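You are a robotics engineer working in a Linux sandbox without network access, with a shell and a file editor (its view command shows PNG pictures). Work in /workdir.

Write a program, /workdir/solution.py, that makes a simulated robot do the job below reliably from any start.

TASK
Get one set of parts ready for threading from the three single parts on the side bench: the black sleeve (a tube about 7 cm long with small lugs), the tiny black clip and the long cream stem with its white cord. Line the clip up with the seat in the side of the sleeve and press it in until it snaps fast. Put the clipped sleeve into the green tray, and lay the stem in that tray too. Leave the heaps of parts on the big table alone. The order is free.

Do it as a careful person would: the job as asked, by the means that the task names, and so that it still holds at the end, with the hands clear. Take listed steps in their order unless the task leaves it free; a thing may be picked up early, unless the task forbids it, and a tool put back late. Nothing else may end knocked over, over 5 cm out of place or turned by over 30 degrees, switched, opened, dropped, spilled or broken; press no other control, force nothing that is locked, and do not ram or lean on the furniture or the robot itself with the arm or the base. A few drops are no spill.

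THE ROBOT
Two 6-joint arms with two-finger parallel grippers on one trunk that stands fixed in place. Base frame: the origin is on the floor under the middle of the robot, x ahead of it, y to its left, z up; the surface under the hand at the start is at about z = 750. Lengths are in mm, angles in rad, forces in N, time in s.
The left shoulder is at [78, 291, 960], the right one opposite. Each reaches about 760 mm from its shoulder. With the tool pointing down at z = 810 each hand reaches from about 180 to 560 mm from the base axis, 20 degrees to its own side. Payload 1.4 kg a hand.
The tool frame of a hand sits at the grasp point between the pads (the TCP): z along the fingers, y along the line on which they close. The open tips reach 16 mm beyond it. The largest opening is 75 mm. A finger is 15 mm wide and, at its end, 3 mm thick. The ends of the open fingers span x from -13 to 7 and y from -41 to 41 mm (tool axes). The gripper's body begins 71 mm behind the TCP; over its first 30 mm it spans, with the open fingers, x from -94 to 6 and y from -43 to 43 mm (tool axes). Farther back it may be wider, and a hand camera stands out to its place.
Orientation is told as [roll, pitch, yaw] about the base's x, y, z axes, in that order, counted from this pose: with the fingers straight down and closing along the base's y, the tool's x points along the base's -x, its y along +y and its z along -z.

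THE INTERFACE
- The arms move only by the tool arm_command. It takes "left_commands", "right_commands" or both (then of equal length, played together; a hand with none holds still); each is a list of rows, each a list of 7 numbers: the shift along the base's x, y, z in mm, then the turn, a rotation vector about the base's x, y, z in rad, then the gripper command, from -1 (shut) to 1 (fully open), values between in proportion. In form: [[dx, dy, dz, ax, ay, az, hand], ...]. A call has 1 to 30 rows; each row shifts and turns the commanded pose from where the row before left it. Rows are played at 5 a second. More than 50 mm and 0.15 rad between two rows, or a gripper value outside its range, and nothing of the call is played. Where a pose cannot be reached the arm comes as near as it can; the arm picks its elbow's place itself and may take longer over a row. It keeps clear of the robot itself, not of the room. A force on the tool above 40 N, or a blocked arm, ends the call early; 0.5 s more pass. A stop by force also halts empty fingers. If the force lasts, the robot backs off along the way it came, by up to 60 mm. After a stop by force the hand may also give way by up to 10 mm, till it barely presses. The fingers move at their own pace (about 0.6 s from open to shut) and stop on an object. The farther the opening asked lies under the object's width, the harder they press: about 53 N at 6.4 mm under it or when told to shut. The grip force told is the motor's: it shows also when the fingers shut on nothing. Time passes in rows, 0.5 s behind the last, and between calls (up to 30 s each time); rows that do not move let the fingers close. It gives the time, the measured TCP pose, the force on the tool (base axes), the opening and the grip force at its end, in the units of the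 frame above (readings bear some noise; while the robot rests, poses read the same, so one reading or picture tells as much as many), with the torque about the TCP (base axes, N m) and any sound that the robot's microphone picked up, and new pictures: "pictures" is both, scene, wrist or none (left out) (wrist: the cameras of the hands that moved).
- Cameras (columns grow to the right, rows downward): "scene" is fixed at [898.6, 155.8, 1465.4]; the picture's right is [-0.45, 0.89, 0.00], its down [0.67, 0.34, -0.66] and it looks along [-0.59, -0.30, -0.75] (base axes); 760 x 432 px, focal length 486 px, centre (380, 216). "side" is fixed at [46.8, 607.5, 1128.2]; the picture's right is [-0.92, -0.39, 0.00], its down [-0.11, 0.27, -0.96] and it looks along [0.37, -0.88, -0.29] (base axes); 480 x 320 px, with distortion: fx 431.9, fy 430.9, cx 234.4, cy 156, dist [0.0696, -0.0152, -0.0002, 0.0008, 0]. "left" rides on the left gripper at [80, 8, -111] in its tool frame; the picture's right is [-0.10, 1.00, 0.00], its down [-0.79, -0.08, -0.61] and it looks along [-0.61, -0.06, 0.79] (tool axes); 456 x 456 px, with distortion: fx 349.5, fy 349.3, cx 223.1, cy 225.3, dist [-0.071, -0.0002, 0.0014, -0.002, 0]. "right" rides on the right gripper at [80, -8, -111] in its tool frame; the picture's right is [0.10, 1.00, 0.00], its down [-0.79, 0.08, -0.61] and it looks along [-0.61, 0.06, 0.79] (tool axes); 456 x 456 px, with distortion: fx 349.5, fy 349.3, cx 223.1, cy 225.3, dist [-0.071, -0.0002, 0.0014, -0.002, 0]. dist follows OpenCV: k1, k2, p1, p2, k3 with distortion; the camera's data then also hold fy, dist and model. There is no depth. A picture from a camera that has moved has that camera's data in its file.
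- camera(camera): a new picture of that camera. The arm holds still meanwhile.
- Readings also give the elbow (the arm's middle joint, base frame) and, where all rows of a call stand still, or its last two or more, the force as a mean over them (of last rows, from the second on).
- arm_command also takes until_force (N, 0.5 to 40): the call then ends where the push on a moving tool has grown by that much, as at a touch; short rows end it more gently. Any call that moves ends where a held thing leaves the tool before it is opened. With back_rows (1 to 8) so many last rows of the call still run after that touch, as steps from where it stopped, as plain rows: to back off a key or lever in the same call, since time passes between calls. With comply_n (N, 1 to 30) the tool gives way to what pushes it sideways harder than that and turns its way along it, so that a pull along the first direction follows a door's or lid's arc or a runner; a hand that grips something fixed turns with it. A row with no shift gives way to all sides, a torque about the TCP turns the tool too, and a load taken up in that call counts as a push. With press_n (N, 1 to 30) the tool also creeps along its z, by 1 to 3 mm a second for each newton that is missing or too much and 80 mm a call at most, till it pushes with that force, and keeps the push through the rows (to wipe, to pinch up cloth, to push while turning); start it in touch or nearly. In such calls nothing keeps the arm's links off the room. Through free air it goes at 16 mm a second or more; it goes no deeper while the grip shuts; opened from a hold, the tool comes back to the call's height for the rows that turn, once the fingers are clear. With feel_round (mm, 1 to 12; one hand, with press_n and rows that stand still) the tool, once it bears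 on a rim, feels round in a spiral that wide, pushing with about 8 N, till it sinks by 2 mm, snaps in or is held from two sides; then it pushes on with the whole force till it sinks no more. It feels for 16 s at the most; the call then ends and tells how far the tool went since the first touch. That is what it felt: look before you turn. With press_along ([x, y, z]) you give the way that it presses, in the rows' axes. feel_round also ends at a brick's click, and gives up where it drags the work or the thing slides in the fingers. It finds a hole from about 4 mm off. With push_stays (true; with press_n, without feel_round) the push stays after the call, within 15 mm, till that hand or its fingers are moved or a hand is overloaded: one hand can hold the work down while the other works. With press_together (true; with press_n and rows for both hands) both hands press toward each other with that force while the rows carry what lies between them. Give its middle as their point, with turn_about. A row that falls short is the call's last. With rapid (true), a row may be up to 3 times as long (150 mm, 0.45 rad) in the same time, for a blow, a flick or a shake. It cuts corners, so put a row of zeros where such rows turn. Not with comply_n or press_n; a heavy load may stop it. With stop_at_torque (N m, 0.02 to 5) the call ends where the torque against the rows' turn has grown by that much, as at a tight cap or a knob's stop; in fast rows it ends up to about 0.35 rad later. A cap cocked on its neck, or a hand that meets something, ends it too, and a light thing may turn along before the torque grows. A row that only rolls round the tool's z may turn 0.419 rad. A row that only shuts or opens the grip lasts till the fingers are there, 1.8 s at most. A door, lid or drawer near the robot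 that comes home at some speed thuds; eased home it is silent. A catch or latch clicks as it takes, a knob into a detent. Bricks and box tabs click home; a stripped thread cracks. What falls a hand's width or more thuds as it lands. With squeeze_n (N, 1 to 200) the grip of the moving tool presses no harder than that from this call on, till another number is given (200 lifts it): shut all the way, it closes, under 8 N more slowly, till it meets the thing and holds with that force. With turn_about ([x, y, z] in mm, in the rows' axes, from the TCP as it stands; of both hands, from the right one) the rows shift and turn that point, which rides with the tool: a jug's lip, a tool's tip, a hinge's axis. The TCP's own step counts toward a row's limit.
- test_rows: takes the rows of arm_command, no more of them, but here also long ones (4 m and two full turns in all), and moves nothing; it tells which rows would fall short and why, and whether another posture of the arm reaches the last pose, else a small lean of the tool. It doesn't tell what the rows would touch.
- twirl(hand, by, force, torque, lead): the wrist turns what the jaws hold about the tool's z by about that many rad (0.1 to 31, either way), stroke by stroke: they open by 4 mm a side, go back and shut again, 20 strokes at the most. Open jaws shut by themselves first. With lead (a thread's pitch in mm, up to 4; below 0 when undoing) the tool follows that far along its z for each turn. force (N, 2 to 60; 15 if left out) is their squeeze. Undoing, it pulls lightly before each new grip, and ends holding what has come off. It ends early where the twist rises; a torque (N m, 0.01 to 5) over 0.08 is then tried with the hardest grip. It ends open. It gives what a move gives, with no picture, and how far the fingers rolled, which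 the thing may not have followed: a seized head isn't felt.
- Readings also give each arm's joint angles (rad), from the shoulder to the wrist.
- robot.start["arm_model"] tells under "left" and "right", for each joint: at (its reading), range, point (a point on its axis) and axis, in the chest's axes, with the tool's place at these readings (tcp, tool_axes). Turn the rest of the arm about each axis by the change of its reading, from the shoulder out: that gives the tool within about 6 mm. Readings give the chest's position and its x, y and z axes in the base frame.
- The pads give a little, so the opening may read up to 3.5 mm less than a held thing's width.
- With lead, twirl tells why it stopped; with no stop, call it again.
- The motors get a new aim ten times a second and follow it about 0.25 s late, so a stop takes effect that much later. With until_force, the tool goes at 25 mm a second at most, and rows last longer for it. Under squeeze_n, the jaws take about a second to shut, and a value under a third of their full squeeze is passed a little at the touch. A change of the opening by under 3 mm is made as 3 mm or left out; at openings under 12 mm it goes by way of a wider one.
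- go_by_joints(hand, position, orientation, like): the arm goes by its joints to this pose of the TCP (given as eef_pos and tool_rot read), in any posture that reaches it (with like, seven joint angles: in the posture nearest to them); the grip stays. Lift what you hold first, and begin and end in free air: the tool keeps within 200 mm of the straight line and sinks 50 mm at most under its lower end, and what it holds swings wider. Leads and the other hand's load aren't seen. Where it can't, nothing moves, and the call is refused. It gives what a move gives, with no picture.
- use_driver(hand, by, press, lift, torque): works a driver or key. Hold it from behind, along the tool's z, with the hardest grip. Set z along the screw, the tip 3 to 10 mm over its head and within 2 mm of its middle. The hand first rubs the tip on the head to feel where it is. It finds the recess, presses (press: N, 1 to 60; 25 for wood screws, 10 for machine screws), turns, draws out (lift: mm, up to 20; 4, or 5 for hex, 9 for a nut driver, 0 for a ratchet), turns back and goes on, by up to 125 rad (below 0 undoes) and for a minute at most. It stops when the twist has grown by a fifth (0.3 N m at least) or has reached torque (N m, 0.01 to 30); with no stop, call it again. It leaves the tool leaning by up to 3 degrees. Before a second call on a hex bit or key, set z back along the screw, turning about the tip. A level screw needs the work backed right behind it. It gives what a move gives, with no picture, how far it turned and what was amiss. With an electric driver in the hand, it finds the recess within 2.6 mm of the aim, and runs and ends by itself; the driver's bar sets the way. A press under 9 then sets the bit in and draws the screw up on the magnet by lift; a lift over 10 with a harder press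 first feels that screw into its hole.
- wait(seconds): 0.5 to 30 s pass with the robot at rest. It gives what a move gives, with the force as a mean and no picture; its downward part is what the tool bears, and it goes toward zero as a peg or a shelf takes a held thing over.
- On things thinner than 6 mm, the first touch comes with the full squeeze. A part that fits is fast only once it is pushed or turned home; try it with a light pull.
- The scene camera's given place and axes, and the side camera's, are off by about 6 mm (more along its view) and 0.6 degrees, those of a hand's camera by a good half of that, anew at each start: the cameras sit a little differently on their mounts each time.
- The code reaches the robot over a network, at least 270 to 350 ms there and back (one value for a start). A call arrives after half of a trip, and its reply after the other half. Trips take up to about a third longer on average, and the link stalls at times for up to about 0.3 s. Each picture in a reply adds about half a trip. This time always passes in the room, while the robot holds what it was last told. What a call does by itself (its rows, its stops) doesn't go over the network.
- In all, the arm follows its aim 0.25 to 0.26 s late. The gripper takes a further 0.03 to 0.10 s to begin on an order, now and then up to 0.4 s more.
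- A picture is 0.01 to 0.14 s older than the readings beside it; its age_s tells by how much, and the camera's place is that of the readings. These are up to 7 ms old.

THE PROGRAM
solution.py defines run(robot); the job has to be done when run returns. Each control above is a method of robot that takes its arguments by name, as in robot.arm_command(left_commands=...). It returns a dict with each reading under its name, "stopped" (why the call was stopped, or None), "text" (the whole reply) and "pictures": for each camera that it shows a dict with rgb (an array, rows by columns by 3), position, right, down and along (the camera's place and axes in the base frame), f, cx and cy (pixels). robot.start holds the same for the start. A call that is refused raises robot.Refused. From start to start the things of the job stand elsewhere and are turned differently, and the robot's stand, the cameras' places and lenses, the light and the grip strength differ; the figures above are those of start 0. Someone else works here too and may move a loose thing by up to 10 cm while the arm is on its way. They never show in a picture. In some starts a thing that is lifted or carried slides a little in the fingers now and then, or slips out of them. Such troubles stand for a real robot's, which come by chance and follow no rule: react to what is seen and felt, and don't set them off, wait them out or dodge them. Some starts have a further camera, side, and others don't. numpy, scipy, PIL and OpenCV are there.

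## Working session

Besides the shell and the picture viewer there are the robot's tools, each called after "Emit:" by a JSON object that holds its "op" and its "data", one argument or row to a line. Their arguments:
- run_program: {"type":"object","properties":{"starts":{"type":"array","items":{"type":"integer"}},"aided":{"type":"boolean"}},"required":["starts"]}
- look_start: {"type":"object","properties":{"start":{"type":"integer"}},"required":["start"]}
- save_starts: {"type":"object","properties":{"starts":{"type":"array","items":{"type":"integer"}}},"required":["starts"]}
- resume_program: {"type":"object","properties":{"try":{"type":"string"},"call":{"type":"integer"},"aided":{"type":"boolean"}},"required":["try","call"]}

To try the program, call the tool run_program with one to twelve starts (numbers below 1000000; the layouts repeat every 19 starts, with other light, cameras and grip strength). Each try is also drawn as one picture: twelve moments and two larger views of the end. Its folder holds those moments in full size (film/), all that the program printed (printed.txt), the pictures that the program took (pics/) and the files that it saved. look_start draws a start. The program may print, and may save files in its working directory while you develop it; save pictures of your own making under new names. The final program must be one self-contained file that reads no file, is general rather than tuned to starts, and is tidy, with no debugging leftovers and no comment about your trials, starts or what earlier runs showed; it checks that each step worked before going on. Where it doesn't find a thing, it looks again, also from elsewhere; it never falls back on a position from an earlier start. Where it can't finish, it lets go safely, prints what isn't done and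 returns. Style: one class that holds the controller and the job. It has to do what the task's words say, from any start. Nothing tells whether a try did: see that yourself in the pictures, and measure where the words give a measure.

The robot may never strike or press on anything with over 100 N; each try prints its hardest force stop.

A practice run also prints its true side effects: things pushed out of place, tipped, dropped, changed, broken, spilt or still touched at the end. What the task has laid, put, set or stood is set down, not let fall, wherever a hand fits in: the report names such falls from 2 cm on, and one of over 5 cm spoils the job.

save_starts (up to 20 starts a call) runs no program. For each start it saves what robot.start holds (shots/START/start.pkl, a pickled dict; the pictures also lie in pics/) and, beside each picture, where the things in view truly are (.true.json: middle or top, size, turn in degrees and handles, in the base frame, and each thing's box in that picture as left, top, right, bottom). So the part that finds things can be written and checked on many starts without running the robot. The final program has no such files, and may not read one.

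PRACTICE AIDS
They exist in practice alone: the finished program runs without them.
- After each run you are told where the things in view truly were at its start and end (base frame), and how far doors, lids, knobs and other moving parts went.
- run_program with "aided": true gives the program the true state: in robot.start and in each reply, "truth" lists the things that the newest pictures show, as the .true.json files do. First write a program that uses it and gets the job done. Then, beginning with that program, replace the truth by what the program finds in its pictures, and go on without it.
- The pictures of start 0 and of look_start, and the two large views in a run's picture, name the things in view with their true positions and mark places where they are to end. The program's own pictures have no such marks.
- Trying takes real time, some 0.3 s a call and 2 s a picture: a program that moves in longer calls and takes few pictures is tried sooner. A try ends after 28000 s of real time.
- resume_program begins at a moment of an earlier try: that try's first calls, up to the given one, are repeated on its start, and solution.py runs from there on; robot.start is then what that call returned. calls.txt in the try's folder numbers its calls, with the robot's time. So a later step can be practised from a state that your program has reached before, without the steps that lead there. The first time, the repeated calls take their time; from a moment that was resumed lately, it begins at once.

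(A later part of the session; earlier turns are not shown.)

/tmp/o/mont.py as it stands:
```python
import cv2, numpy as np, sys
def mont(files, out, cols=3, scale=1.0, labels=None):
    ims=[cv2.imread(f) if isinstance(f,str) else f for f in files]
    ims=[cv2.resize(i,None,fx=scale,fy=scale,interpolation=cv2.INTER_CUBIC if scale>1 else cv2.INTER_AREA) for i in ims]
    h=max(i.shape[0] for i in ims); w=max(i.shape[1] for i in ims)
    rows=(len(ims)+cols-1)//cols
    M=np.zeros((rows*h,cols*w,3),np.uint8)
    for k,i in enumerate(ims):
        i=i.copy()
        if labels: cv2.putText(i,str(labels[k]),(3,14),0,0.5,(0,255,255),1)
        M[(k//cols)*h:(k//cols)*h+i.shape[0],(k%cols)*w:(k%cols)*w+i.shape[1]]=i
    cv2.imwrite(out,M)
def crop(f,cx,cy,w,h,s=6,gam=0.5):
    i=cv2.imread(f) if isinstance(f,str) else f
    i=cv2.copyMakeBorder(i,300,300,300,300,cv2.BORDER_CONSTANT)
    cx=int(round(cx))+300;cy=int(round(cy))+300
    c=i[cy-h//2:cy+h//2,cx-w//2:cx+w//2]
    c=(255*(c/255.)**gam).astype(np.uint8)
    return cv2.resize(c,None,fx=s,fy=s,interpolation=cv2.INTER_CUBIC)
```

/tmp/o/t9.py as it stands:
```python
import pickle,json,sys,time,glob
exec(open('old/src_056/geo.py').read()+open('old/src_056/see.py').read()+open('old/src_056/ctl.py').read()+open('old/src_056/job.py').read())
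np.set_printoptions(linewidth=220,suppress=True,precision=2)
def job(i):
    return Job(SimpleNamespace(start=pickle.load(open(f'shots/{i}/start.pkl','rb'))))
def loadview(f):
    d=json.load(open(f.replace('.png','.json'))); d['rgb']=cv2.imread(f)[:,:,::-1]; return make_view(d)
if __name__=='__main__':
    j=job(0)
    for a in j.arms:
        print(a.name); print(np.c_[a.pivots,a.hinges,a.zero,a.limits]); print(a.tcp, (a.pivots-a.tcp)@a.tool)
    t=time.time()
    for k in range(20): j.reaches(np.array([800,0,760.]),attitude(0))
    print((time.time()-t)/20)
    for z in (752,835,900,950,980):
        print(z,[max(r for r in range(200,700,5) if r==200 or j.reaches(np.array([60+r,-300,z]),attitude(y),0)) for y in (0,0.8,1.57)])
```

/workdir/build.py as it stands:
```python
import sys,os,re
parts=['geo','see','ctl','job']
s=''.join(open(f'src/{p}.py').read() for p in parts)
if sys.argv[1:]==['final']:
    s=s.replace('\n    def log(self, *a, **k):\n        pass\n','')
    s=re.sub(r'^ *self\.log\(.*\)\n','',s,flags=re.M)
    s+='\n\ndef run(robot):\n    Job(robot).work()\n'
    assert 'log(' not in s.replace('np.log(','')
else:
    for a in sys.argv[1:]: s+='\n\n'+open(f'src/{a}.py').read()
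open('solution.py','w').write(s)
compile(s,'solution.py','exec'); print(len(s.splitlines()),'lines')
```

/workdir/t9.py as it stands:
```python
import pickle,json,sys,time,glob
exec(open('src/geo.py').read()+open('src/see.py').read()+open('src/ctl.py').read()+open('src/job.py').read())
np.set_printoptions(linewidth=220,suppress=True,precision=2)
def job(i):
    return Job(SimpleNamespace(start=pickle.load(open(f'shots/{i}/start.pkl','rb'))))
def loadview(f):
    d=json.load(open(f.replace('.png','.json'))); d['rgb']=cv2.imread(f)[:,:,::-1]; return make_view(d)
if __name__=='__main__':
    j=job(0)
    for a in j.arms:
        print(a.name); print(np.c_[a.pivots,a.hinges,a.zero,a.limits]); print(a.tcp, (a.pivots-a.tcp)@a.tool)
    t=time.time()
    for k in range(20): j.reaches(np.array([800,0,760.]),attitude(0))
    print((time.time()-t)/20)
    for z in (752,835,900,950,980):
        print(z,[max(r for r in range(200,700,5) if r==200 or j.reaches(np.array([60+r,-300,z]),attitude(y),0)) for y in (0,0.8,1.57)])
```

Emit:
{"op": "run_program", "data": {
  "starts": [357,376,395,360,361,362,363,364,365,366,367,368],
  "aided": true
}}

```text
start 357: the program ran to its end; ended at 321 s after 216 calls; force stops 0; side effects: none; picture: runs/083_start357/film.png
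truly, at the start (base frame, mm): spare black sleeve middle [439.0, 100.0, 758.0], turned 50.0 degrees; green tray middle [525.0, -123.0, 776.0], turned 2.0 degrees; spare stem middle [389.0, -24.0, 754.0], turned 10.0 degrees; stem's tied cord middle [289.0, -141.0, 752.0]
truly, at the end (base frame, mm): spare black sleeve middle [546.0, -66.0, 762.0], turned -86.0 degrees; green tray middle [525.0, -133.0, 772.0], turned 1.0 degrees; spare stem middle [500.0, -129.0, 759.0], turned 94.0 degrees; stem's tied cord middle [543.0, -206.0, 756.0]; white tip middle [492.0, -15.0, 757.0], turned to -1.2 degrees (shut 0.0, open 90.0); loose clip middle [547.0, -68.0, 771.0], turned 94.0 degrees
truly, parts that move: white tip turns from 0 (shut) to 90 (open) degrees: -1.2 at the start, -79.5 to -1.2 on the way, -1.2 at the end
  [168] heard: snap
Done.

start 376: the program ran to its end; ended at 316 s after 212 calls; force stops 0; side effects: none; picture: runs/083_start376/film.png
truly, at the start (base frame, mm): spare black sleeve middle [439.0, 100.0, 758.0], turned 50.0 degrees; green tray middle [525.0, -123.0, 776.0], turned 2.0 degrees; spare stem middle [389.0, -24.0, 754.0], turned 10.0 degrees; stem's tied cord middle [289.0, -141.0, 752.0]; loose clip middle [280.0, 120.0, 752.0], turned 180.0 degrees
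truly, at the end (base frame, mm): spare black sleeve middle [568.0, -108.0, 763.0], turned 93.0 degrees; green tray middle [528.0, -135.0, 772.0], turned 1.0 degrees; spare stem middle [498.0, -140.0, 759.0], turned 89.0 degrees; stem's tied cord middle [548.0, -205.0, 755.0]; white tip middle [499.0, -26.0, 757.0], turned to -1.2 degrees (shut 0.0, open 90.0); loose clip middle [573.0, -106.0, 770.0], turned -87.0 degrees
truly, parts that move: white tip turns from 0 (shut) to 90 (open) degrees: -1.2 at the start, -82.5 to -1.2 on the way, -1.2 at the end
  [166] heard: snap
  [205] MOVED stem [500.0, -127.0, 759.0] [498.0, -140.0, 759.0]
  [205] MOVED clip [556.0, -105.0, 775.0] [573.0, -106.0, 770.0]
Done.

start 395: the program ran to its end; ended at 357 s after 224 calls; force stops 0; side effects: none; picture: runs/083_start395/film.png
truly, at the start (base frame, mm): spare black sleeve middle [439.0, 100.0, 758.0], turned 50.0 degrees; green tray middle [525.0, -123.0, 776.0], turned 2.0 degrees; spare stem middle [389.0, -24.0, 754.0], turned 10.0 degrees; stem's tied cord middle [289.0, -141.0, 752.0]; loose clip middle [280.0, 120.0, 752.0], turned 180.0 degrees
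truly, at the end (base frame, mm): spare black sleeve middle [599.0, -55.0, 762.0], turned 90.0 degrees; green tray middle [532.0, -139.0, 772.0], turned 0.0 degrees; spare stem middle [504.0, -136.0, 759.0], turned 89.0 degrees; stem's tied cord middle [541.0, -217.0, 756.0]
truly, parts that move: white tip turns from 0 (shut) to 90 (open) degrees: -1.2 at the start, -82.6 to -1.2 on the way, -1.2 at the end
  [179] heard: snap
Done.

start 360: the program ran to its end; ended at 311 s after 213 calls; force stops 0; side effects: none; picture: runs/083_start360/film.png
truly, at the start (base frame, mm): spare black sleeve middle [427.0, 92.0, 758.0], turned -139.0 degrees; green tray middle [525.0, -173.0, 776.0], turned 2.0 degrees; spare stem middle [389.0, -74.0, 754.0], turned 10.0 degrees; stem's tied cord middle [289.0, -191.0, 752.0]; loose clip middle [280.0, 70.0, 752.0], turned 180.0 degrees
truly, at the end (base frame, mm): spare black sleeve middle [548.0, -100.0, 762.0], turned -89.0 degrees; green tray middle [521.0, -178.0, 772.0], turned 0.0 degrees; spare stem middle [517.0, -163.0, 758.0], turned 100.0 degrees; stem's tied cord middle [562.0, -264.0, 756.0]; loose clip middle [548.0, -102.0, 771.0], turned -88.0 degrees
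truly, parts that move: white tip turns from 0 (shut) to 90 (open) degrees: -1.2 at the start, -77.9 to 5.3 on the way, 5.3 at the end
  [165] heard: snap
Done.

start 361: the program ran to its end; ended at 314 s after 208 calls; force stops 0; side effects: none; picture: runs/083_start361/film.png
truly, at the start (base frame, mm): spare black sleeve middle [294.0, -32.0, 758.0], turned -39.0 degrees; green tray middle [575.0, -173.0, 776.0], turned 2.0 degrees; spare stem middle [439.0, -74.0, 754.0], turned 10.0 degrees; stem's tied cord middle [339.0, -191.0, 752.0]; loose clip middle [330.0, 70.0, 752.0], turned 180.0 degrees
truly, at the end (base frame, mm): spare black sleeve middle [607.0, -118.0, 762.0], turned 92.0 degrees; green tray middle [579.0, -170.0, 772.0], turned 1.0 degrees; spare stem middle [545.0, -168.0, 759.0], turned 91.0 degrees; stem's tied cord middle [591.0, -263.0, 756.0]
truly, parts that move: white tip turns from 0 (shut) to 90 (open) degrees: -1.2 at the start, -85.7 to -1.2 on the way, -1.2 at the end
  [164] heard: snap
Done.

start 362: the program ran to its end; ended at 348 s after 226 calls; force stops 0; side effects: none; picture: runs/083_start362/film.png
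truly, at the start (base frame, mm): spare black sleeve middle [269.0, 5.0, 758.0], turned 11.0 degrees; green tray middle [525.0, -173.0, 776.0], turned 2.0 degrees; spare stem middle [389.0, -74.0, 754.0], turned 10.0 degrees; loose clip middle [280.0, 70.0, 752.0], turned 180.0 degrees; stem's tied cord middle [289.0, -191.0, 752.0]
truly, at the end (base frame, mm): spare black sleeve middle [560.0, -125.0, 762.0], turned -90.0 degrees; green tray middle [520.0, -171.0, 772.0], turned 2.0 degrees; spare stem middle [486.0, -159.0, 759.0], turned 91.0 degrees; stem's tied cord middle [533.0, -240.0, 756.0]; white tip middle [484.0, -44.0, 757.0], turned to -1.2 degrees (shut 0.0, open 90.0); loose clip middle [560.0, -127.0, 771.0], turned 91.0 degrees
truly, parts that move: white tip turns from 0 (shut) to 90 (open) degrees: -1.2 at the start, -74.1 to -1.2 on the way, -1.2 at the end
  [181] heard: snap
Done.

start 363: the program ran to its end; ended at 332 s after 210 calls; force stops 0; side effects: none; picture: runs/083_start363/film.png
truly, at the start (base frame, mm): spare black sleeve middle [418.0, 144.0, 758.0], turned -70.0 degrees; green tray middle [525.0, -123.0, 776.0], turned 2.0 degrees; spare stem middle [389.0, -24.0, 754.0], turned 10.0 degrees; loose clip middle [280.0, 120.0, 752.0], turned 180.0 degrees; stem's tied cord middle [289.0, -141.0, 752.0]
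truly, at the end (base frame, mm): spare black sleeve middle [554.0, -68.0, 762.0], turned -91.0 degrees; green tray middle [524.0, -131.0, 772.0], turned 1.0 degrees; spare stem middle [495.0, -120.0, 759.0], turned 90.0 degrees; stem's tied cord middle [538.0, -203.0, 756.0]
truly, parts that move: white tip turns from 0 (shut) to 90 (open) degrees: -1.2 at the start, -81.5 to -1.1 on the way, -1.2 at the end
  [172] heard: snap
Done.

start 364: the program ran to its end; ended at 258 s after 165 calls; force stops 0; side effects: none; picture: runs/083_start364/film.png
truly, at the start (base frame, mm): spare black sleeve middle [334.0, 154.0, 758.0], turned 30.0 degrees; green tray middle [525.0, -123.0, 776.0], turned 2.0 degrees; spare stem middle [389.0, -24.0, 754.0], turned 10.0 degrees; stem's tied cord middle [289.0, -141.0, 752.0]; loose clip middle [280.0, 120.0, 752.0], turned 180.0 degrees
truly, at the end (base frame, mm): spare black sleeve middle [539.0, -108.0, 762.0], turned 98.0 degrees; green tray middle [512.0, -192.0, 772.0], turned 2.0 degrees; spare stem middle [482.0, -194.0, 759.0], turned 90.0 degrees; stem's tied cord middle [530.0, -275.0, 755.0]; white tip middle [482.0, -79.0, 757.0], turned to -1.2 degrees (shut 0.0, open 90.0); loose clip middle [538.0, -106.0, 771.0], turned -81.0 degrees
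truly, parts that move: white tip turns from 0 (shut) to 90 (open) degrees: -1.2 at the start, -84.5 to -1.2 on the way, -1.2 at the end
  [5] MOVED tray [525.0, -123.0, 776.0] [511.0, -176.0, 776.0]
  [6] MOVED tray [511.0, -176.0, 776.0] [506.0, -191.0, 772.0]
  [6] MOVED stem [389.0, -25.0, 754.0] [386.0, -10.0, 754.0]
Setback: the tray has been moved.
   at [13]
  [126] heard: snap
Done.

start 365: the program ran to its end; ended at 288 s after 180 calls; force stops 0; side effects: none; picture: runs/083_start365/film.png
truly, at the start (base frame, mm): spare black sleeve middle [432.0, 133.0, 758.0], turned 14.0 degrees; green tray middle [575.0, -123.0, 776.0], turned 2.0 degrees; spare stem middle [439.0, -24.0, 754.0], turned 10.0 degrees; stem's tied cord middle [339.0, -141.0, 752.0]; loose clip middle [330.0, 120.0, 752.0], turned 180.0 degrees
truly, at the end (base frame, mm): spare black sleeve middle [609.0, -120.0, 762.0], turned 96.0 degrees; green tray middle [579.0, -206.0, 772.0], turned 2.0 degrees; spare stem middle [552.0, -209.0, 759.0], turned 93.0 degrees; white tip middle [546.0, -95.0, 757.0], turned to -1.2 degrees (shut 0.0, open 90.0); stem's tied cord middle [601.0, -287.0, 756.0]
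truly, parts that move: white tip turns from 0 (shut) to 90 (open) degrees: -1.2 at the start, -90 to -1.2 on the way, -1.2 at the end
  [5] MOVED tray [575.0, -123.0, 776.0] [563.0, -186.0, 776.0]
Setback: the tray has been moved.
   at [13]
  [29] stopped in row 3 (right hand): the held thing left the tool; the commanded pose is now the measured one
Setback: stopped in row 3 (right hand): the held thing left the tool; the commanded pose is now the measured one.
   at [29]
  [139] heard: snap
Done.

start 366: the program ran to its end; ended at 329 s after 214 calls; force stops 0; side effects: none; picture: runs/083_start366/film.png
truly, at the start (base frame, mm): spare black sleeve middle [394.0, 142.0, 758.0], turned -62.0 degrees; green tray middle [525.0, -173.0, 776.0], turned 2.0 degrees; spare stem middle [389.0, -74.0, 754.0], turned 10.0 degrees; stem's tied cord middle [289.0, -191.0, 752.0]; loose clip middle [280.0, 70.0, 752.0], turned 180.0 degrees
truly, at the end (base frame, mm): spare black sleeve middle [548.0, -130.0, 762.0], turned -88.0 degrees; green tray middle [525.0, -181.0, 772.0], turned 1.0 degrees; spare stem middle [497.0, -174.0, 759.0], turned 90.0 degrees; stem's tied cord middle [535.0, -259.0, 756.0]; loose clip middle [549.0, -132.0, 771.0], turned 93.0 degrees; white tip middle [497.0, -60.0, 757.0], turned to -1.2 degrees (shut 0.0, open 90.0)
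truly, parts that move: white tip turns from 0 (shut) to 90 (open) degrees: -1.2 at the start, -72.7 to -0.6 on the way, -1.2 at the end
  [169] heard: snap
Done.

start 367: the program ran to its end; ended at 316 s after 201 calls; force stops 0; side effects: none; picture: runs/083_start367/film.png
truly, at the start (base frame, mm): spare black sleeve middle [256.0, -53.0, 758.0], turned 83.0 degrees; green tray middle [520.0, -176.0, 776.0], turned 3.0 degrees; spare stem middle [383.0, -77.0, 754.0], turned 7.0 degrees; loose clip middle [280.0, 70.0, 752.0], turned 180.0 degrees; stem's tied cord middle [246.0, -161.0, 760.0]
truly, at the end (base frame, mm): spare black sleeve middle [589.0, -86.0, 762.0], turned -87.0 degrees; green tray middle [524.0, -171.0, 772.0], turned 3.0 degrees; spare stem middle [491.0, -191.0, 758.0], turned -85.0 degrees; white tip middle [492.0, -302.0, 757.0], turned to -42.3 degrees (shut 0.0, open 90.0); stem's tied cord middle [470.0, -80.0, 755.0]
truly, parts that move: white tip turns from 0 (shut) to 90 (open) degrees: 0.6 at the start, -42.4 to 0.6 on the way, -42.3 at the end
  [157] heard: snap
Done.

start 368: the program ran to its end; ended at 314 s after 195 calls; force stops 0; side effects: none; picture: runs/083_start368/film.png
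truly, at the start (base frame, mm): spare black sleeve middle [367.0, -20.0, 758.0], turned -142.0 degrees; green tray middle [623.0, 125.0, 776.0], turned 92.0 degrees; spare stem middle [524.0, -11.0, 754.0], turned 100.0 degrees; loose clip middle [380.0, -120.0, 752.0], turned -90.0 degrees; stem's tied cord middle [641.0, -111.0, 752.0]
truly, at the end (base frame, mm): spare black sleeve middle [563.0, 110.0, 762.0], turned 2.0 degrees; green tray middle [633.0, 132.0, 772.0], turned 92.0 degrees; spare stem middle [625.0, 164.0, 759.0], turned -177.0 degrees; white tip middle [511.0, 159.0, 757.0], turned to -1.2 degrees (shut 0.0, open 90.0); loose clip middle [565.0, 110.0, 771.0], turned 2.0 degrees
truly, parts that move: white tip turns from 0 (shut) to 90 (open) degrees: -1.2 at the start, -69.3 to -1.2 on the way, -1.2 at the end
  [150] heard: snap
Done.
```

```bash
cd /workdir && mkdir -p old/src_083 && cp src/*.py old/src_083/ && cat ends.py && python3 ends.py 083; python3 build.py final; wc -l solution.py; awk 'length>120' solution.py | wc -l; python3 -c "import ast;ast.parse(open('solution.py').read())"; ls runs | tail -15
```

```text
import glob,sys
from t9 import *
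from mont import mont
ims=[];L=[]
for d in sorted(sum((glob.glob(f'runs/{r}_start*') for r in sys.argv[1:]),[]),key=lambda d:int(d.split('start')[1])):
    f=sorted(glob.glob(d+'/pics/*scene.png'))[-1]; v=loadview(f); r,c=np.nonzero(cv2.morphologyEx(v.green.astype(np.uint8),cv2.MORPH_OPEN,disc(7))); x,y=int(c.mean()),int(r.mean())
    im=cv2.copyMakeBorder(cv2.imread(f),200,200,200,200,0)[y+85:y+315,x+60:x+340]; ims.append(im); L.append(d[5:])
mont(ims,'v/a.png',4 if len(ims)>6 else 3,1.1 if len(ims)>6 else 1.3,L)
1528 lines
1528 solution.py
0
082_start336
082_start338
082_start357
083_start357
083_start360
083_start361
083_start362
083_start363
083_start364
083_start365
083_start366
083_start367
083_start368
083_start376
083_start395
```

View /workdir/v/a.png

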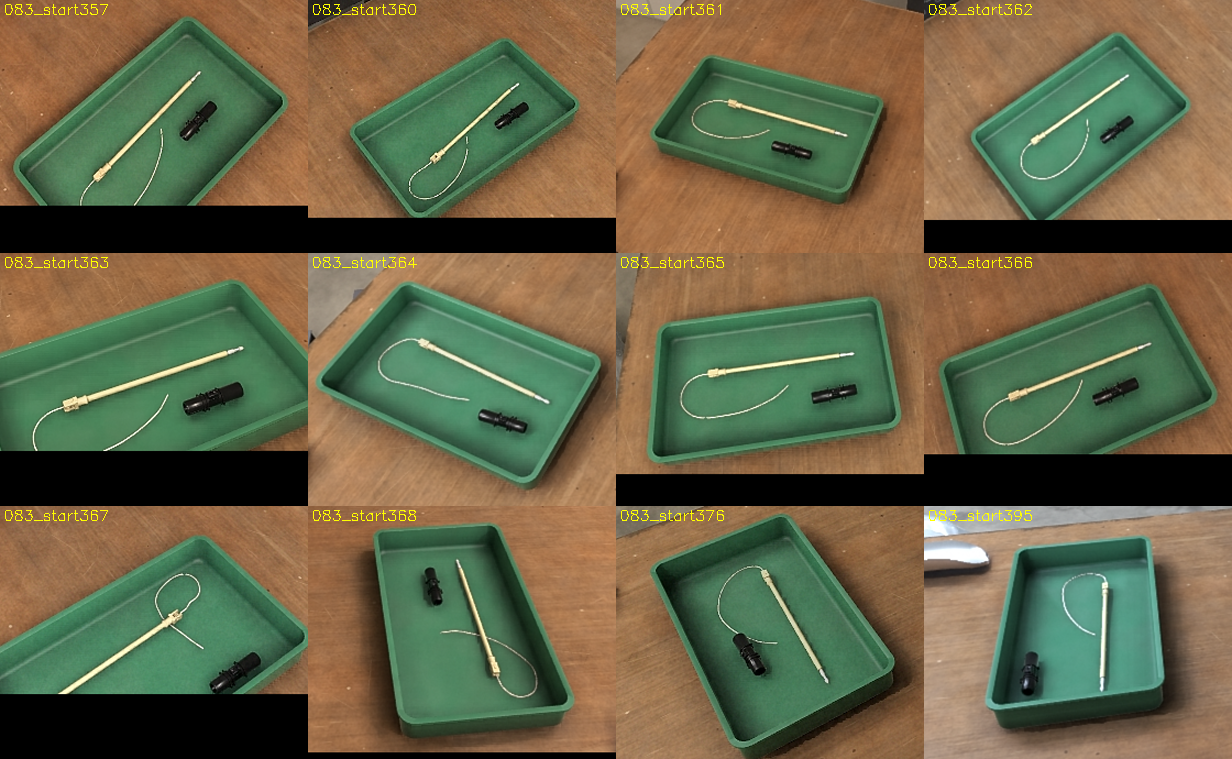

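```bash
cd /workdir && sed -n 1,420p solution.py
```

```text
"""Snap the clip into the sleeve, then lay the sleeve and the stem in the green tray.

Lengths are in mm, angles in rad. The pose of a thing is [x, y, z, roll, pitch, yaw] in the base
frame; its shape is a list of convex parts, each given by its corner points.
"""
import collections
import contextlib
import itertools
import re
from types import SimpleNamespace

import cv2
import numpy as np
from scipy.ndimage import map_coordinates
from scipy.optimize import least_squares
from scipy.spatial.transform import Rotation

TABLE = 750.0
UP = np.array([0.0, 0.0, 1.0])
FINGERS_DOWN = np.diag([-1.0, 1.0, -1.0])
HANDS = ("left", "right")
JOINTS = [0, 1, 3, 4, 5, 6]                      # the readings that belong to real joints
STIFFNESS = np.array([80e3, 80e3, 80e3, 10e3, 10e3, 10e3])    # N mm / rad
BLOCKED = 34.0                                   # a hand that trails its command farther has met something
FULL_GAP = 75.0
CRUISE = 835.0                                   # fingertip height that clears the tray
HEADROOM = 72.0                                  # lift that takes a thing from the table over the tray's wall
PARK_HEIGHT = 940.0
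TIP = np.array([1.4, 0.0, 16.0])                 # middle of the fingers' ends, tool frame
WRIST = np.array([-44.0, 0.0, -240.0])           # end of the forearm, tool frame
MOTOR = np.array([-115.0, 0.0, -235.0])          # the wrist's motor, tool frame
BODY = np.array([-44.0, 0.0, -125.0])            # middle of the gripper's body, tool frame
CAMERA = np.array([80.0, 0.0, -111.0])
TRUNK_FRONT, TRUNK_TOP = 178.0, 870.0


# ---------------------------------------------------------------- geometry

def turn(vector):
    return Rotation.from_rotvec(vector).as_matrix()


def turn_between(start, end):
    return Rotation.from_matrix(end @ start.T).as_rotvec()


def heading(yaw):
    return np.array([np.cos(yaw), np.sin(yaw), 0.0])


def wrap(angle, period=2 * np.pi):
    return (angle + period / 2) % period - period / 2


def attitude(yaw, lean=(0, 0, 0)):
    """Tool axes: fingers down, turned by yaw, then leaned by a rotation vector."""
    return turn(lean) @ turn(yaw * UP) @ FINGERS_DOWN


def yaw_and_lean(axes):
    """The inverse of attitude."""
    axis = np.cross(UP, -axes[:, 2])
    lean = axis / np.sinc(np.arccos(np.clip(-axes[2, 2], -1, 1)) / np.pi)
    level = turn(-lean) @ axes
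    return np.arctan2(-level[1, 0], -level[0, 0]), lean


def led(pose, lead):
    """A (position, axes) pair moved on by a shift and a turn."""
    return pose[0] + lead[:3], turn(lead[3:]) @ pose[1]


def axes_of(pose):
    return Rotation.from_euler("xyz", pose[3:]).as_matrix()


def placed(parts, pose):
    axes = axes_of(pose)
    return [part @ axes.T + pose[:3] for part in parts]


def local(points, pose):
    return (points - pose[:3]) @ axes_of(pose)


def raised(pose, height):
    return pose + (0, 0, height, 0, 0, 0)


def carried(pose, old, new):
    """The pose that lies to a level thing at new as this one lies to it at old."""
    x, y, _ = new[:3] + axes_of(new) @ local(pose[:3], old)
    return np.r_[x, y, pose[2:5], pose[5] + new[5] - old[5]]


def box(xs, ys, zs):
    return np.array(list(itertools.product(xs, ys, zs)), float)


def tube(*rings):
    """A body round the x axis, from its (x, radius) rings."""
    a = np.linspace(0, 2 * np.pi, 36, endpoint=False)
    return np.vstack([np.c_[np.full(len(a), x), r * np.cos(a), r * np.sin(a)] for x, r in rings])


def rod(start, end, radius):
    directions = np.array([d / np.linalg.norm(d) for d in box(*[(-1, 0, 1)] * 3) if d.any()])
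    return np.vstack([start + radius * directions, end + radius * directions])


def rounded_plate(half_x, half_y, radius, z):
    a = np.linspace(0, np.pi / 2, 5)
    corner = np.c_[half_x - radius + radius * np.cos(a), half_y - radius + radius * np.sin(a)]
    ring = np.vstack([corner * signs for signs in itertools.product((1, -1), repeat=2)])
    return np.c_[ring, np.full(len(ring), z)]


def fingertips(gap):
    """The last 20 mm of both fingers, tool frame."""
    return [np.vstack([box((6.6, -3.85), (s * gap / 2, s * (gap / 2 + 2.8)), (16,)),
                       box((6.6, -24.9), (s * gap / 2, s * (gap / 2 + 6.3)), (-4,))]) for s in (-1, 1)]


def finger_roots(gap):
    """The rest of both fingers and the gripper's body, tool frame."""
    roots = [np.vstack([box((6.6, -25), (s * gap / 2, s * (gap / 2 + 6.3)), (-4,)),
                        box((6.6, -80), (s * gap / 2, s * (gap / 2 + 34)), (-60,))]) for s in (-1, 1)]
    return roots + [box((10, -94), (-75, 75), (-56, -75))]


def box_distance(points, pose, half):
    """How far points lie outside a level rectangle, seen from above; inside counts negative."""
    beyond = abs(local(points, pose)[..., :2]) - half
    return np.linalg.norm(np.maximum(beyond, 0), axis=-1) + np.minimum(beyond.max(-1), 0)


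# ---------------------------------------------------------------- the things

SLEEVE = ([tube((-34, 8.4), (-6.65, 8.4)), tube((-6.65, 7.5), (15.2, 7.5)), tube((15.2, 7.5), (34, 7.7))]
          + [tube((x - 0.8, 8.8), (x + 0.8, 8.8)) for x in (10.6, 15.2)]
          + [box((x - 0.8, x + 0.8), (-11.1, 11.1), (-2.2, 2.2)) for x in (-8.4, 10.6, 15.2)]
          + [box((-4, 8.1), (-4.2, 4.2), (0, 8.1))])
SLEEVE_RADIUS = 8.4
LUG_ROLL = 0.72                                  # how far a sleeve has rolled that leans on its lugs
SEAT = np.array([2.0, 0.0, 6.8])                 # where the loose clip's foot rests on the sleeve
CLIP = [box((-6, 6), (-4, 4), (-2.5, 2.5))]
CLIP_HEIGHT = 5.0
CLIP_FOOT = 2.0                                  # how far the held clip stands out of the fingers
PRESS_GAP = 3.0                                  # fingertips this far apart bear on both sides of the clip
BLUR_DEPTH = 2.0                                 # blur shrinks a dark figure, so it seems this much lower
TRAY_HALF = np.array([170.0, 100.0])
TRAY_HEIGHT = 45.0
TRAY_FLOOR = 2.5
TRAY = [np.vstack([rounded_plate(174.7, 104.7, 19, z) for z in (42, TRAY_HEIGHT)]),
        np.vstack([rounded_plate(170, 100, 16, 42), rounded_plate(166.5, 96.5, 14.5, 0)])]
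STEM_RADIUS = 3.5
SHAFT_LENGTH = 202.0                             # the stem's cream part
STEM_LENGTH = 225.0                              # from the head's end to the end of the white tip
CORD_FREE = 1045.0                               # height of the stem's head at which the cord clears the tray
EASY_REACH = 600.0                               # how far from a shoulder the tray is still easy to fill
ELBOW_ROOM = 100.0                               # how far from the tray the sleeve is laid on the table
CRAMPED = 800.0                                  # cost from which on a pose is shunned
GLARE = 238.0                                    # brightness from which on a colour is washed out
UNSEEN = 0.1                                     # chance that ground out of the picture is taken
MOST_TRIES, MOST_ROUNDS = 12, 48                 # tries of one step, and of all steps together

# How far from a shoulder each thing is looked for.
RANGES = {"clip": 600, "sleeve": 690, "stem": 780, "tray": 780}
# The share of its outline that has to fit the picture: to know a thing, and to follow it between the fingers.
FIT_TO_KNOW = {"clip": 0.37, "sleeve": 0.48}
FIT_TO_FOLLOW = {"clip": 0.19, "sleeve": 0.41}

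# A grip is [x, y, z, lean, yaw] in the axes of the thing; grips and resting places carry a cost.
LEANS = (0.0, 0.17, -0.17, 0.35, -0.35, 0.5, -0.5)
FLIPS = (0.0, np.pi)
TRAY_GRIPS = ([(1.5 * abs(x) + 400 * abs(lean), np.array([x, side * 98.5, 24, lean, flip]))
               for x in range(-140, 141, 20) for side in (-1, 1) for lean in LEANS for flip in FLIPS]
              + [(150 + 1.5 * abs(y), np.array([side * 168.5, y, 24, 0, np.pi / 2 + flip]))
                 for y in (-30, 0, 30) for side in (-1, 1) for flip in FLIPS])
STEM_GRIPS = [(0.2 * abs(x - 80) + 300 * abs(lean), np.array([x, 0, -3, lean, flip]))
              for x in range(50, 171, 15) for lean in LEANS for flip in FLIPS]
SLEEVE_GRIPS = [(cost + 500 * abs(lean), np.array([x - 3.4 * np.cos(flip), 0, -6, lean, flip]))
                for cost, x in ((0, -23), (400, 29)) for lean in LEANS for flip in FLIPS]


def in_hand(pose, grip):
    """The hand's pose for a grip on a thing."""
    axes = axes_of(pose)
    return pose[:3] + axes @ grip[:3], axes @ turn(grip[4] * UP) @ attitude(0, (0, -grip[3], 0))


def clears_trunk(tip, axes, spare):
    """Whether the hand in this pose keeps so far off the trunk, also while it feels for a floor below."""
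    x, _, z = ((np.vstack([CAMERA, box((6, -94), (-50, 50), (-71,))]) - TIP) @ axes.T + tip).T
    return ((x > TRUNK_FRONT + spare) | (z > TRUNK_TOP + 40)).all()


def clears_tray(tip, axes, tray):
    """Whether the hand in this pose stays off the tray's walls, with its fingers a little open."""
    for part in fingertips(30) + finger_roots(30):
        corners = (part - TIP) @ axes.T + tip
        points = np.linspace(corners[:, None], corners[None], 9).reshape(-1, 3)
        distance = box_distance(points[points[:, 2] < TABLE + TRAY_HEIGHT + 8], tray, TRAY_HALF)
        if not ((distance > 10).all() or (distance < -18).all()):
            return False
    return True


def in_tray(tray, x, y, z, roll, yaw):
    return np.r_[tray[:3] + axes_of(tray) @ (x, y, z + TRAY_FLOOR), roll, 0, tray[5] + yaw]


def stem_rests(tray):
    """Poses for the stem along the tray, with room for the cord in front of its head."""
    return [(0.3 * abs(y) + 300 * abs(roll), in_tray(tray, -92 * np.cos(flip), y, STEM_RADIUS, roll, flip))
            for y in (-55, -30, 30, 55) for flip in FLIPS for roll in LEANS]


def sleeve_rests(tray):
    """Poses for the sleeve on the tray's floor."""
    rests = [(300 * abs(roll), in_tray(tray, x, y, SLEEVE_RADIUS, roll, yaw))
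             for x in range(-130, 131, 26) for y in range(-60, 61, 20)
             for yaw in np.arange(8) * np.pi / 4 for roll in LEANS]
    return [(cost, rest) for cost, rest in rests
            if box_distance(stretch(rest, -36, 36), tray, TRAY_HALF).max() < -35]


def rests_after_shift(rests, old, new):
    """The rests once the tray has gone from old to new: those in it go along, those close to it are lost."""
    return ([(cost, carried(rest, old, new)) for cost, rest in rests if box_distance(rest[:3], old, TRAY_HALF) < 0]
            + [(cost, rest) for cost, rest in rests
               if min(box_distance(rest[:3], tray, TRAY_HALF) for tray in (old, new)) > ELBOW_ROOM])


def stretch(pose, start, end):
    """Points along the x axis of a thing."""
    return pose[:3] + np.outer(np.linspace(start, end, 15), heading(pose[5]))


def stem_pose(ends):
    """The stem's pose: at the end of its head, with x along the shaft."""
    dx, dy, _ = ends[1] - ends[0]
    return np.r_[ends[0, :2], TABLE + STEM_RADIUS, 0, 0, np.arctan2(dy, dx)]


def end_for_end(stem):
    return stem + np.r_[SHAFT_LENGTH * heading(stem[5]), 0, 0, np.pi]


# ---------------------------------------------------------------- pictures

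def make_view(picture):
    """A picture with its camera model and the colour measures that tell the things apart."""
    u, _, vt = np.linalg.svd(np.array([picture["right"], picture["down"], picture["along"]], float).T)
    matrix = np.array([[picture["f"], 0, picture["cx"]],
                       [0, picture.get("fy", picture["f"]), picture["cy"]], [0, 0, 1]], float)
    rgb = cv2.GaussianBlur(np.asarray(picture["rgb"], np.float32), (0, 0), 0.6)
    r, g, b = np.log(cv2.GaussianBlur(rgb, (0, 0), 0.8) + 8).transpose(2, 0, 1)
    ridge = cv2.morphologyEx(r, cv2.MORPH_TOPHAT, disc(21)) > 0.3
    reddish = (r - g > np.clip(0.4 * np.percentile(r - g, 85), 0.04, 0.12)) | (rgb[..., 0] > GLARE)
    return SimpleNamespace(
        eye=np.array(picture["position"], float), axes=u @ vt, matrix=matrix,
        lens=np.array(picture.get("dist", [0] * 5), float), size=np.array(rgb.shape[1::-1]), hidden=[],
        rgb=rgb, warm=rgb @ np.float32([1, 0.2, -0.35]), orange=rgb @ np.float32([1, 0, -0.8]),
        bright=g, yellow=2 * g - r - b, green=(g - r > 0.12 + 0.1 * ridge) & (g - b > 0.05),
        wood=reddish & (g - b > 0.08))


def project(view, points):
    q = (np.atleast_2d(points) - view.eye) @ view.axes
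    x, y = (q[:, :2] / np.maximum(q[:, 2:], 5)).T.clip(-1.5, 1.5)
    k1, k2, p1, p2, k3 = view.lens
    r = x * x + y * y
    bent = np.c_[x * k + 2 * p1 * x * y + p2 * (r + 2 * x * x), y * k + p1 * (r + 2 * y * y) + 2 * p2 * x * y]
    return bent * np.diag(view.matrix)[:2] + view.matrix[:2, 2]


def on_plane(view, pixels, z):
    flat = cv2.undistortPoints(np.array(pixels, float).reshape(-1, 1, 2), view.matrix, view.lens)[:, 0]
    rays = np.c_[flat, np.ones(len(flat))] @ view.axes.T
    return view.eye + rays * ((z - view.eye[2]) / np.minimum(rays[:, 2:], -1e-3))


def silhouette(view, parts):
    mask = np.zeros(view.size[::-1], np.uint8)
    for part in parts:
        cv2.fillConvexPoly(mask, cv2.convexHull(project(view, part).round().astype(np.int32)), 1)
    return mask


def disc(diameter):
    return cv2.getStructuringElement(cv2.MORPH_ELLIPSE, (int(diameter) | 1,) * 2)


def grown(mask, pixels):
    return cv2.dilate(mask.astype(np.uint8), disc(2 * pixels + 1)) > 0


def pixels_per_mm(view):
    return view.matrix[0, 0] / max(view.eye[2] - TABLE, 100)


def patches(view, mask, z, ground, whole=False):
    """The mask's connected patches that have the ground round them, measured on a level plane."""
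    count, labels, stats, _ = cv2.connectedComponentsWithStats(mask.astype(np.uint8))
    for k in range(1, count):
        left, top, width, height, area = stats[k]
        if area < 5 or (whole and min(left, top, *(view.size - (left + width, top + height))) < 2):
            continue
        window = np.s_[max(top - 8, 0):top + height + 8, max(left - 8, 0):left + width + 8]
        own = labels[window] == k
        ring = grown(own, 6) & ~grown(own, 3)
        if ground[window][ring].mean() < 0.55:
            continue
        rows, columns = np.nonzero(labels == k)
        points = on_plane(view, np.c_[columns, rows], z)
        spread, directions = np.linalg.eigh(np.cov(points[:, :2].T))
        yield SimpleNamespace(
            points=points, middle=points.mean(0), yaw=np.arctan2(directions[1, 1], directions[0, 1]),
            length=np.sqrt(12 * spread[1]), width=np.sqrt(12 * max(spread[0], 0)), pixels=(rows, columns))


def find_black_parts(view):
    """Poses at which the picture may show the sleeve and the clip, the likeliest first."""
    shade = view.orange / np.maximum(
        cv2.morphologyEx(view.orange, cv2.MORPH_CLOSE, disc(34 * pixels_per_mm(view))), 10)
    mask = (shade < 0.58) & ~grown(silhouette(view, view.hidden) | view.green, 2)
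    found = {"sleeve": [], "clip": []}
    for patch in patches(view, mask, TABLE + 5, view.wood, whole=True):
        for name, length, width, z in (("sleeve", 72, 20, SLEEVE_RADIUS), ("clip", 12, 8.5, CLIP_HEIGHT / 2)):
            misfit = (np.hypot(np.log(patch.length / length), 0.7 * np.log((patch.width + 1) / (width + 1)))
                      + 0.5 * shade[patch.pixels].min())
            if misfit < (0.45 if name == "sleeve" else 0.8):
                middle = on_plane(view, project(view, patch.middle), TABLE + z)[0]
                found[name].append((misfit, np.r_[middle, 0, 0, patch.yaw]))
    return {name: [pose for _, pose in sorted(hits, key=lambda hit: hit[0])] for name, hits in found.items()}


def sample(view, image, points):
    """The image's values where the picture shows these points; zero beyond its edges."""
    pixels = project(view, points.reshape(-1, 3))
    return map_coordinates(image, pixels.T[::-1], float, order=1).reshape(points.shape[:-1])


def cream_stretches(view):
    """The two ends of each straight cream-coloured stretch on the wood, the longest first."""
    scale = pixels_per_mm(view)
    yellow = np.where(grown(view.green, 2), np.percentile(view.yellow, 25), view.yellow)
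    bright, yellow, blue = (
        cv2.morphologyEx(cv2.GaussianBlur(image, (0, 0), max(0.5, scale)), cv2.MORPH_TOPHAT, disc(22 * scale))
        for image in (view.bright, yellow, np.log(view.rgb[..., 2] + 8)))
    glare = cv2.morphologyEx(np.uint8((view.rgb[..., 1] > GLARE) & (blue > 0.1)), cv2.MORPH_OPEN, disc(4 * scale + 1))
    mask = ((bright > 0.17) & (yellow > 0.045) | (glare > 0)) & ~grown(silhouette(view, view.hidden) | view.green, 2)
    stretches = []
    for patch in sorted(patches(view, mask, TABLE + STEM_RADIUS, view.wood), key=lambda patch: -patch.length):
        if 35 < patch.length < 260 and patch.width < min(18, patch.length / 3):
            along = (patch.points - patch.middle) @ heading(patch.yaw)
            stretches.append(patch.middle + np.outer([along.min(), along.max()], heading(patch.yaw)))
    return stretches


def breadth(view, pose, start, end):
    """A measure of how broad the bright thing is that lies along this part of the pose's x axis."""
    across = np.outer(np.linspace(-12, 12, 49), heading(pose[5] + np.pi / 2))
    profile = sample(view, view.rgb[..., 1], stretch(pose, start, end)[:, None] + across).mean(0)
    return np.maximum(profile / max(profile[:3].mean(), profile[-3:].mean(), 1) - 1, 0).sum() + 1e-6


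def find_stems(view):
    """Poses at which the picture may show the stem; one of its ends has to lie in the open.

    The head is broader than the shaft and ends in the thin cord; the other end goes on in the white tip.
    """
    lit = cv2.morphologyEx(view.bright, cv2.MORPH_CLOSE, disc(22 * pixels_per_mm(view)))
    open_ground = (lit > np.percentile(view.bright, 75) - 0.9) & ~grown(silhouette(view, view.hidden) | view.green, 2)
    stems = []
    for ends in cream_stretches(view):
        shaft, verdicts = min(np.linalg.norm(ends[1] - ends[0]) - 25, 35), []
        for pose in (stem_pose(ends), stem_pose(ends[::-1])):
            if sample(view, open_ground, stretch(pose, -13, 0)).min() > 0.5:
                step = breadth(view, pose, 3, 22) - breadth(view, pose, -18, -5)
                headness = np.clip(step / breadth(view, pose, shaft, shaft + 20) - 0.62, -0.4, 0.5)
                verdicts.append((abs(headness), pose if headness > 0 else end_for_end(pose)))
        if verdicts:
            stems.append(max(verdicts, key=lambda verdict: verdict[0])[1])
    return stems


def fit_tray(view, patch, guesses):
    """Fit the tray to a green patch, from the first of the guesses that cover it best; gives its pose or None."""
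    shown = (silhouette(view, view.hidden) == 0) & (view.green | view.wood | (view.rgb[..., 1] < GLARE))

    def overlap(pose):
        covered = silhouette(view, placed(TRAY, pose)) > 0
        return np.count_nonzero(covered & patch & shown) / max(np.count_nonzero((covered | patch) & shown), 1)

    image = 200 - 160 * cv2.GaussianBlur(view.green.astype(np.float32), (0, 0), 1.0)
    overlaps = np.array([overlap(guess) for guess in guesses])
    guess = guesses[np.argmax(overlaps > overlaps.max() - 0.012)]
    pose, share = fit_outline(view, image, lambda pose: placed(TRAY, pose), guess, (8, 8, 3, 0, 0, 0.1), 25, step=4)
    return pose if share > 0.3 and overlap(pose) > 0.65 else None


def find_trays(view):
    """The pose of the tray in a list, if the picture shows at least one end of it."""
    mask = cv2.morphologyEx(view.green.astype(np.uint8), cv2.MORPH_OPEN, disc(5))
    _, labels, stats, _ = cv2.connectedComponentsWithStats(mask)
    for k in 1 + np.argsort(-stats[1:, cv2.CC_STAT_AREA])[:2]:
        points, guesses = on_plane(view, np.argwhere(labels == k)[::7, ::-1], TABLE + TRAY_HEIGHT)[:, :2], []
        for yaw in np.arange(0, np.pi, np.pi / 24):
            axes = turn(yaw * UP)[:2, :2]
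            low, high = (points @ axes).min(0) + TRAY_HALF + 5, (points @ axes).max(0) - TRAY_HALF - 5
            guesses += [np.r_[axes @ middle, TABLE + 2, 0, 0, yaw] for middle in itertools.product(*zip(low, high))]
        if (pose := fit_tray(view, labels == k, guesses)) is not None:
            return [pose]
    return []


def refit_tray(view, tray, reach):
```

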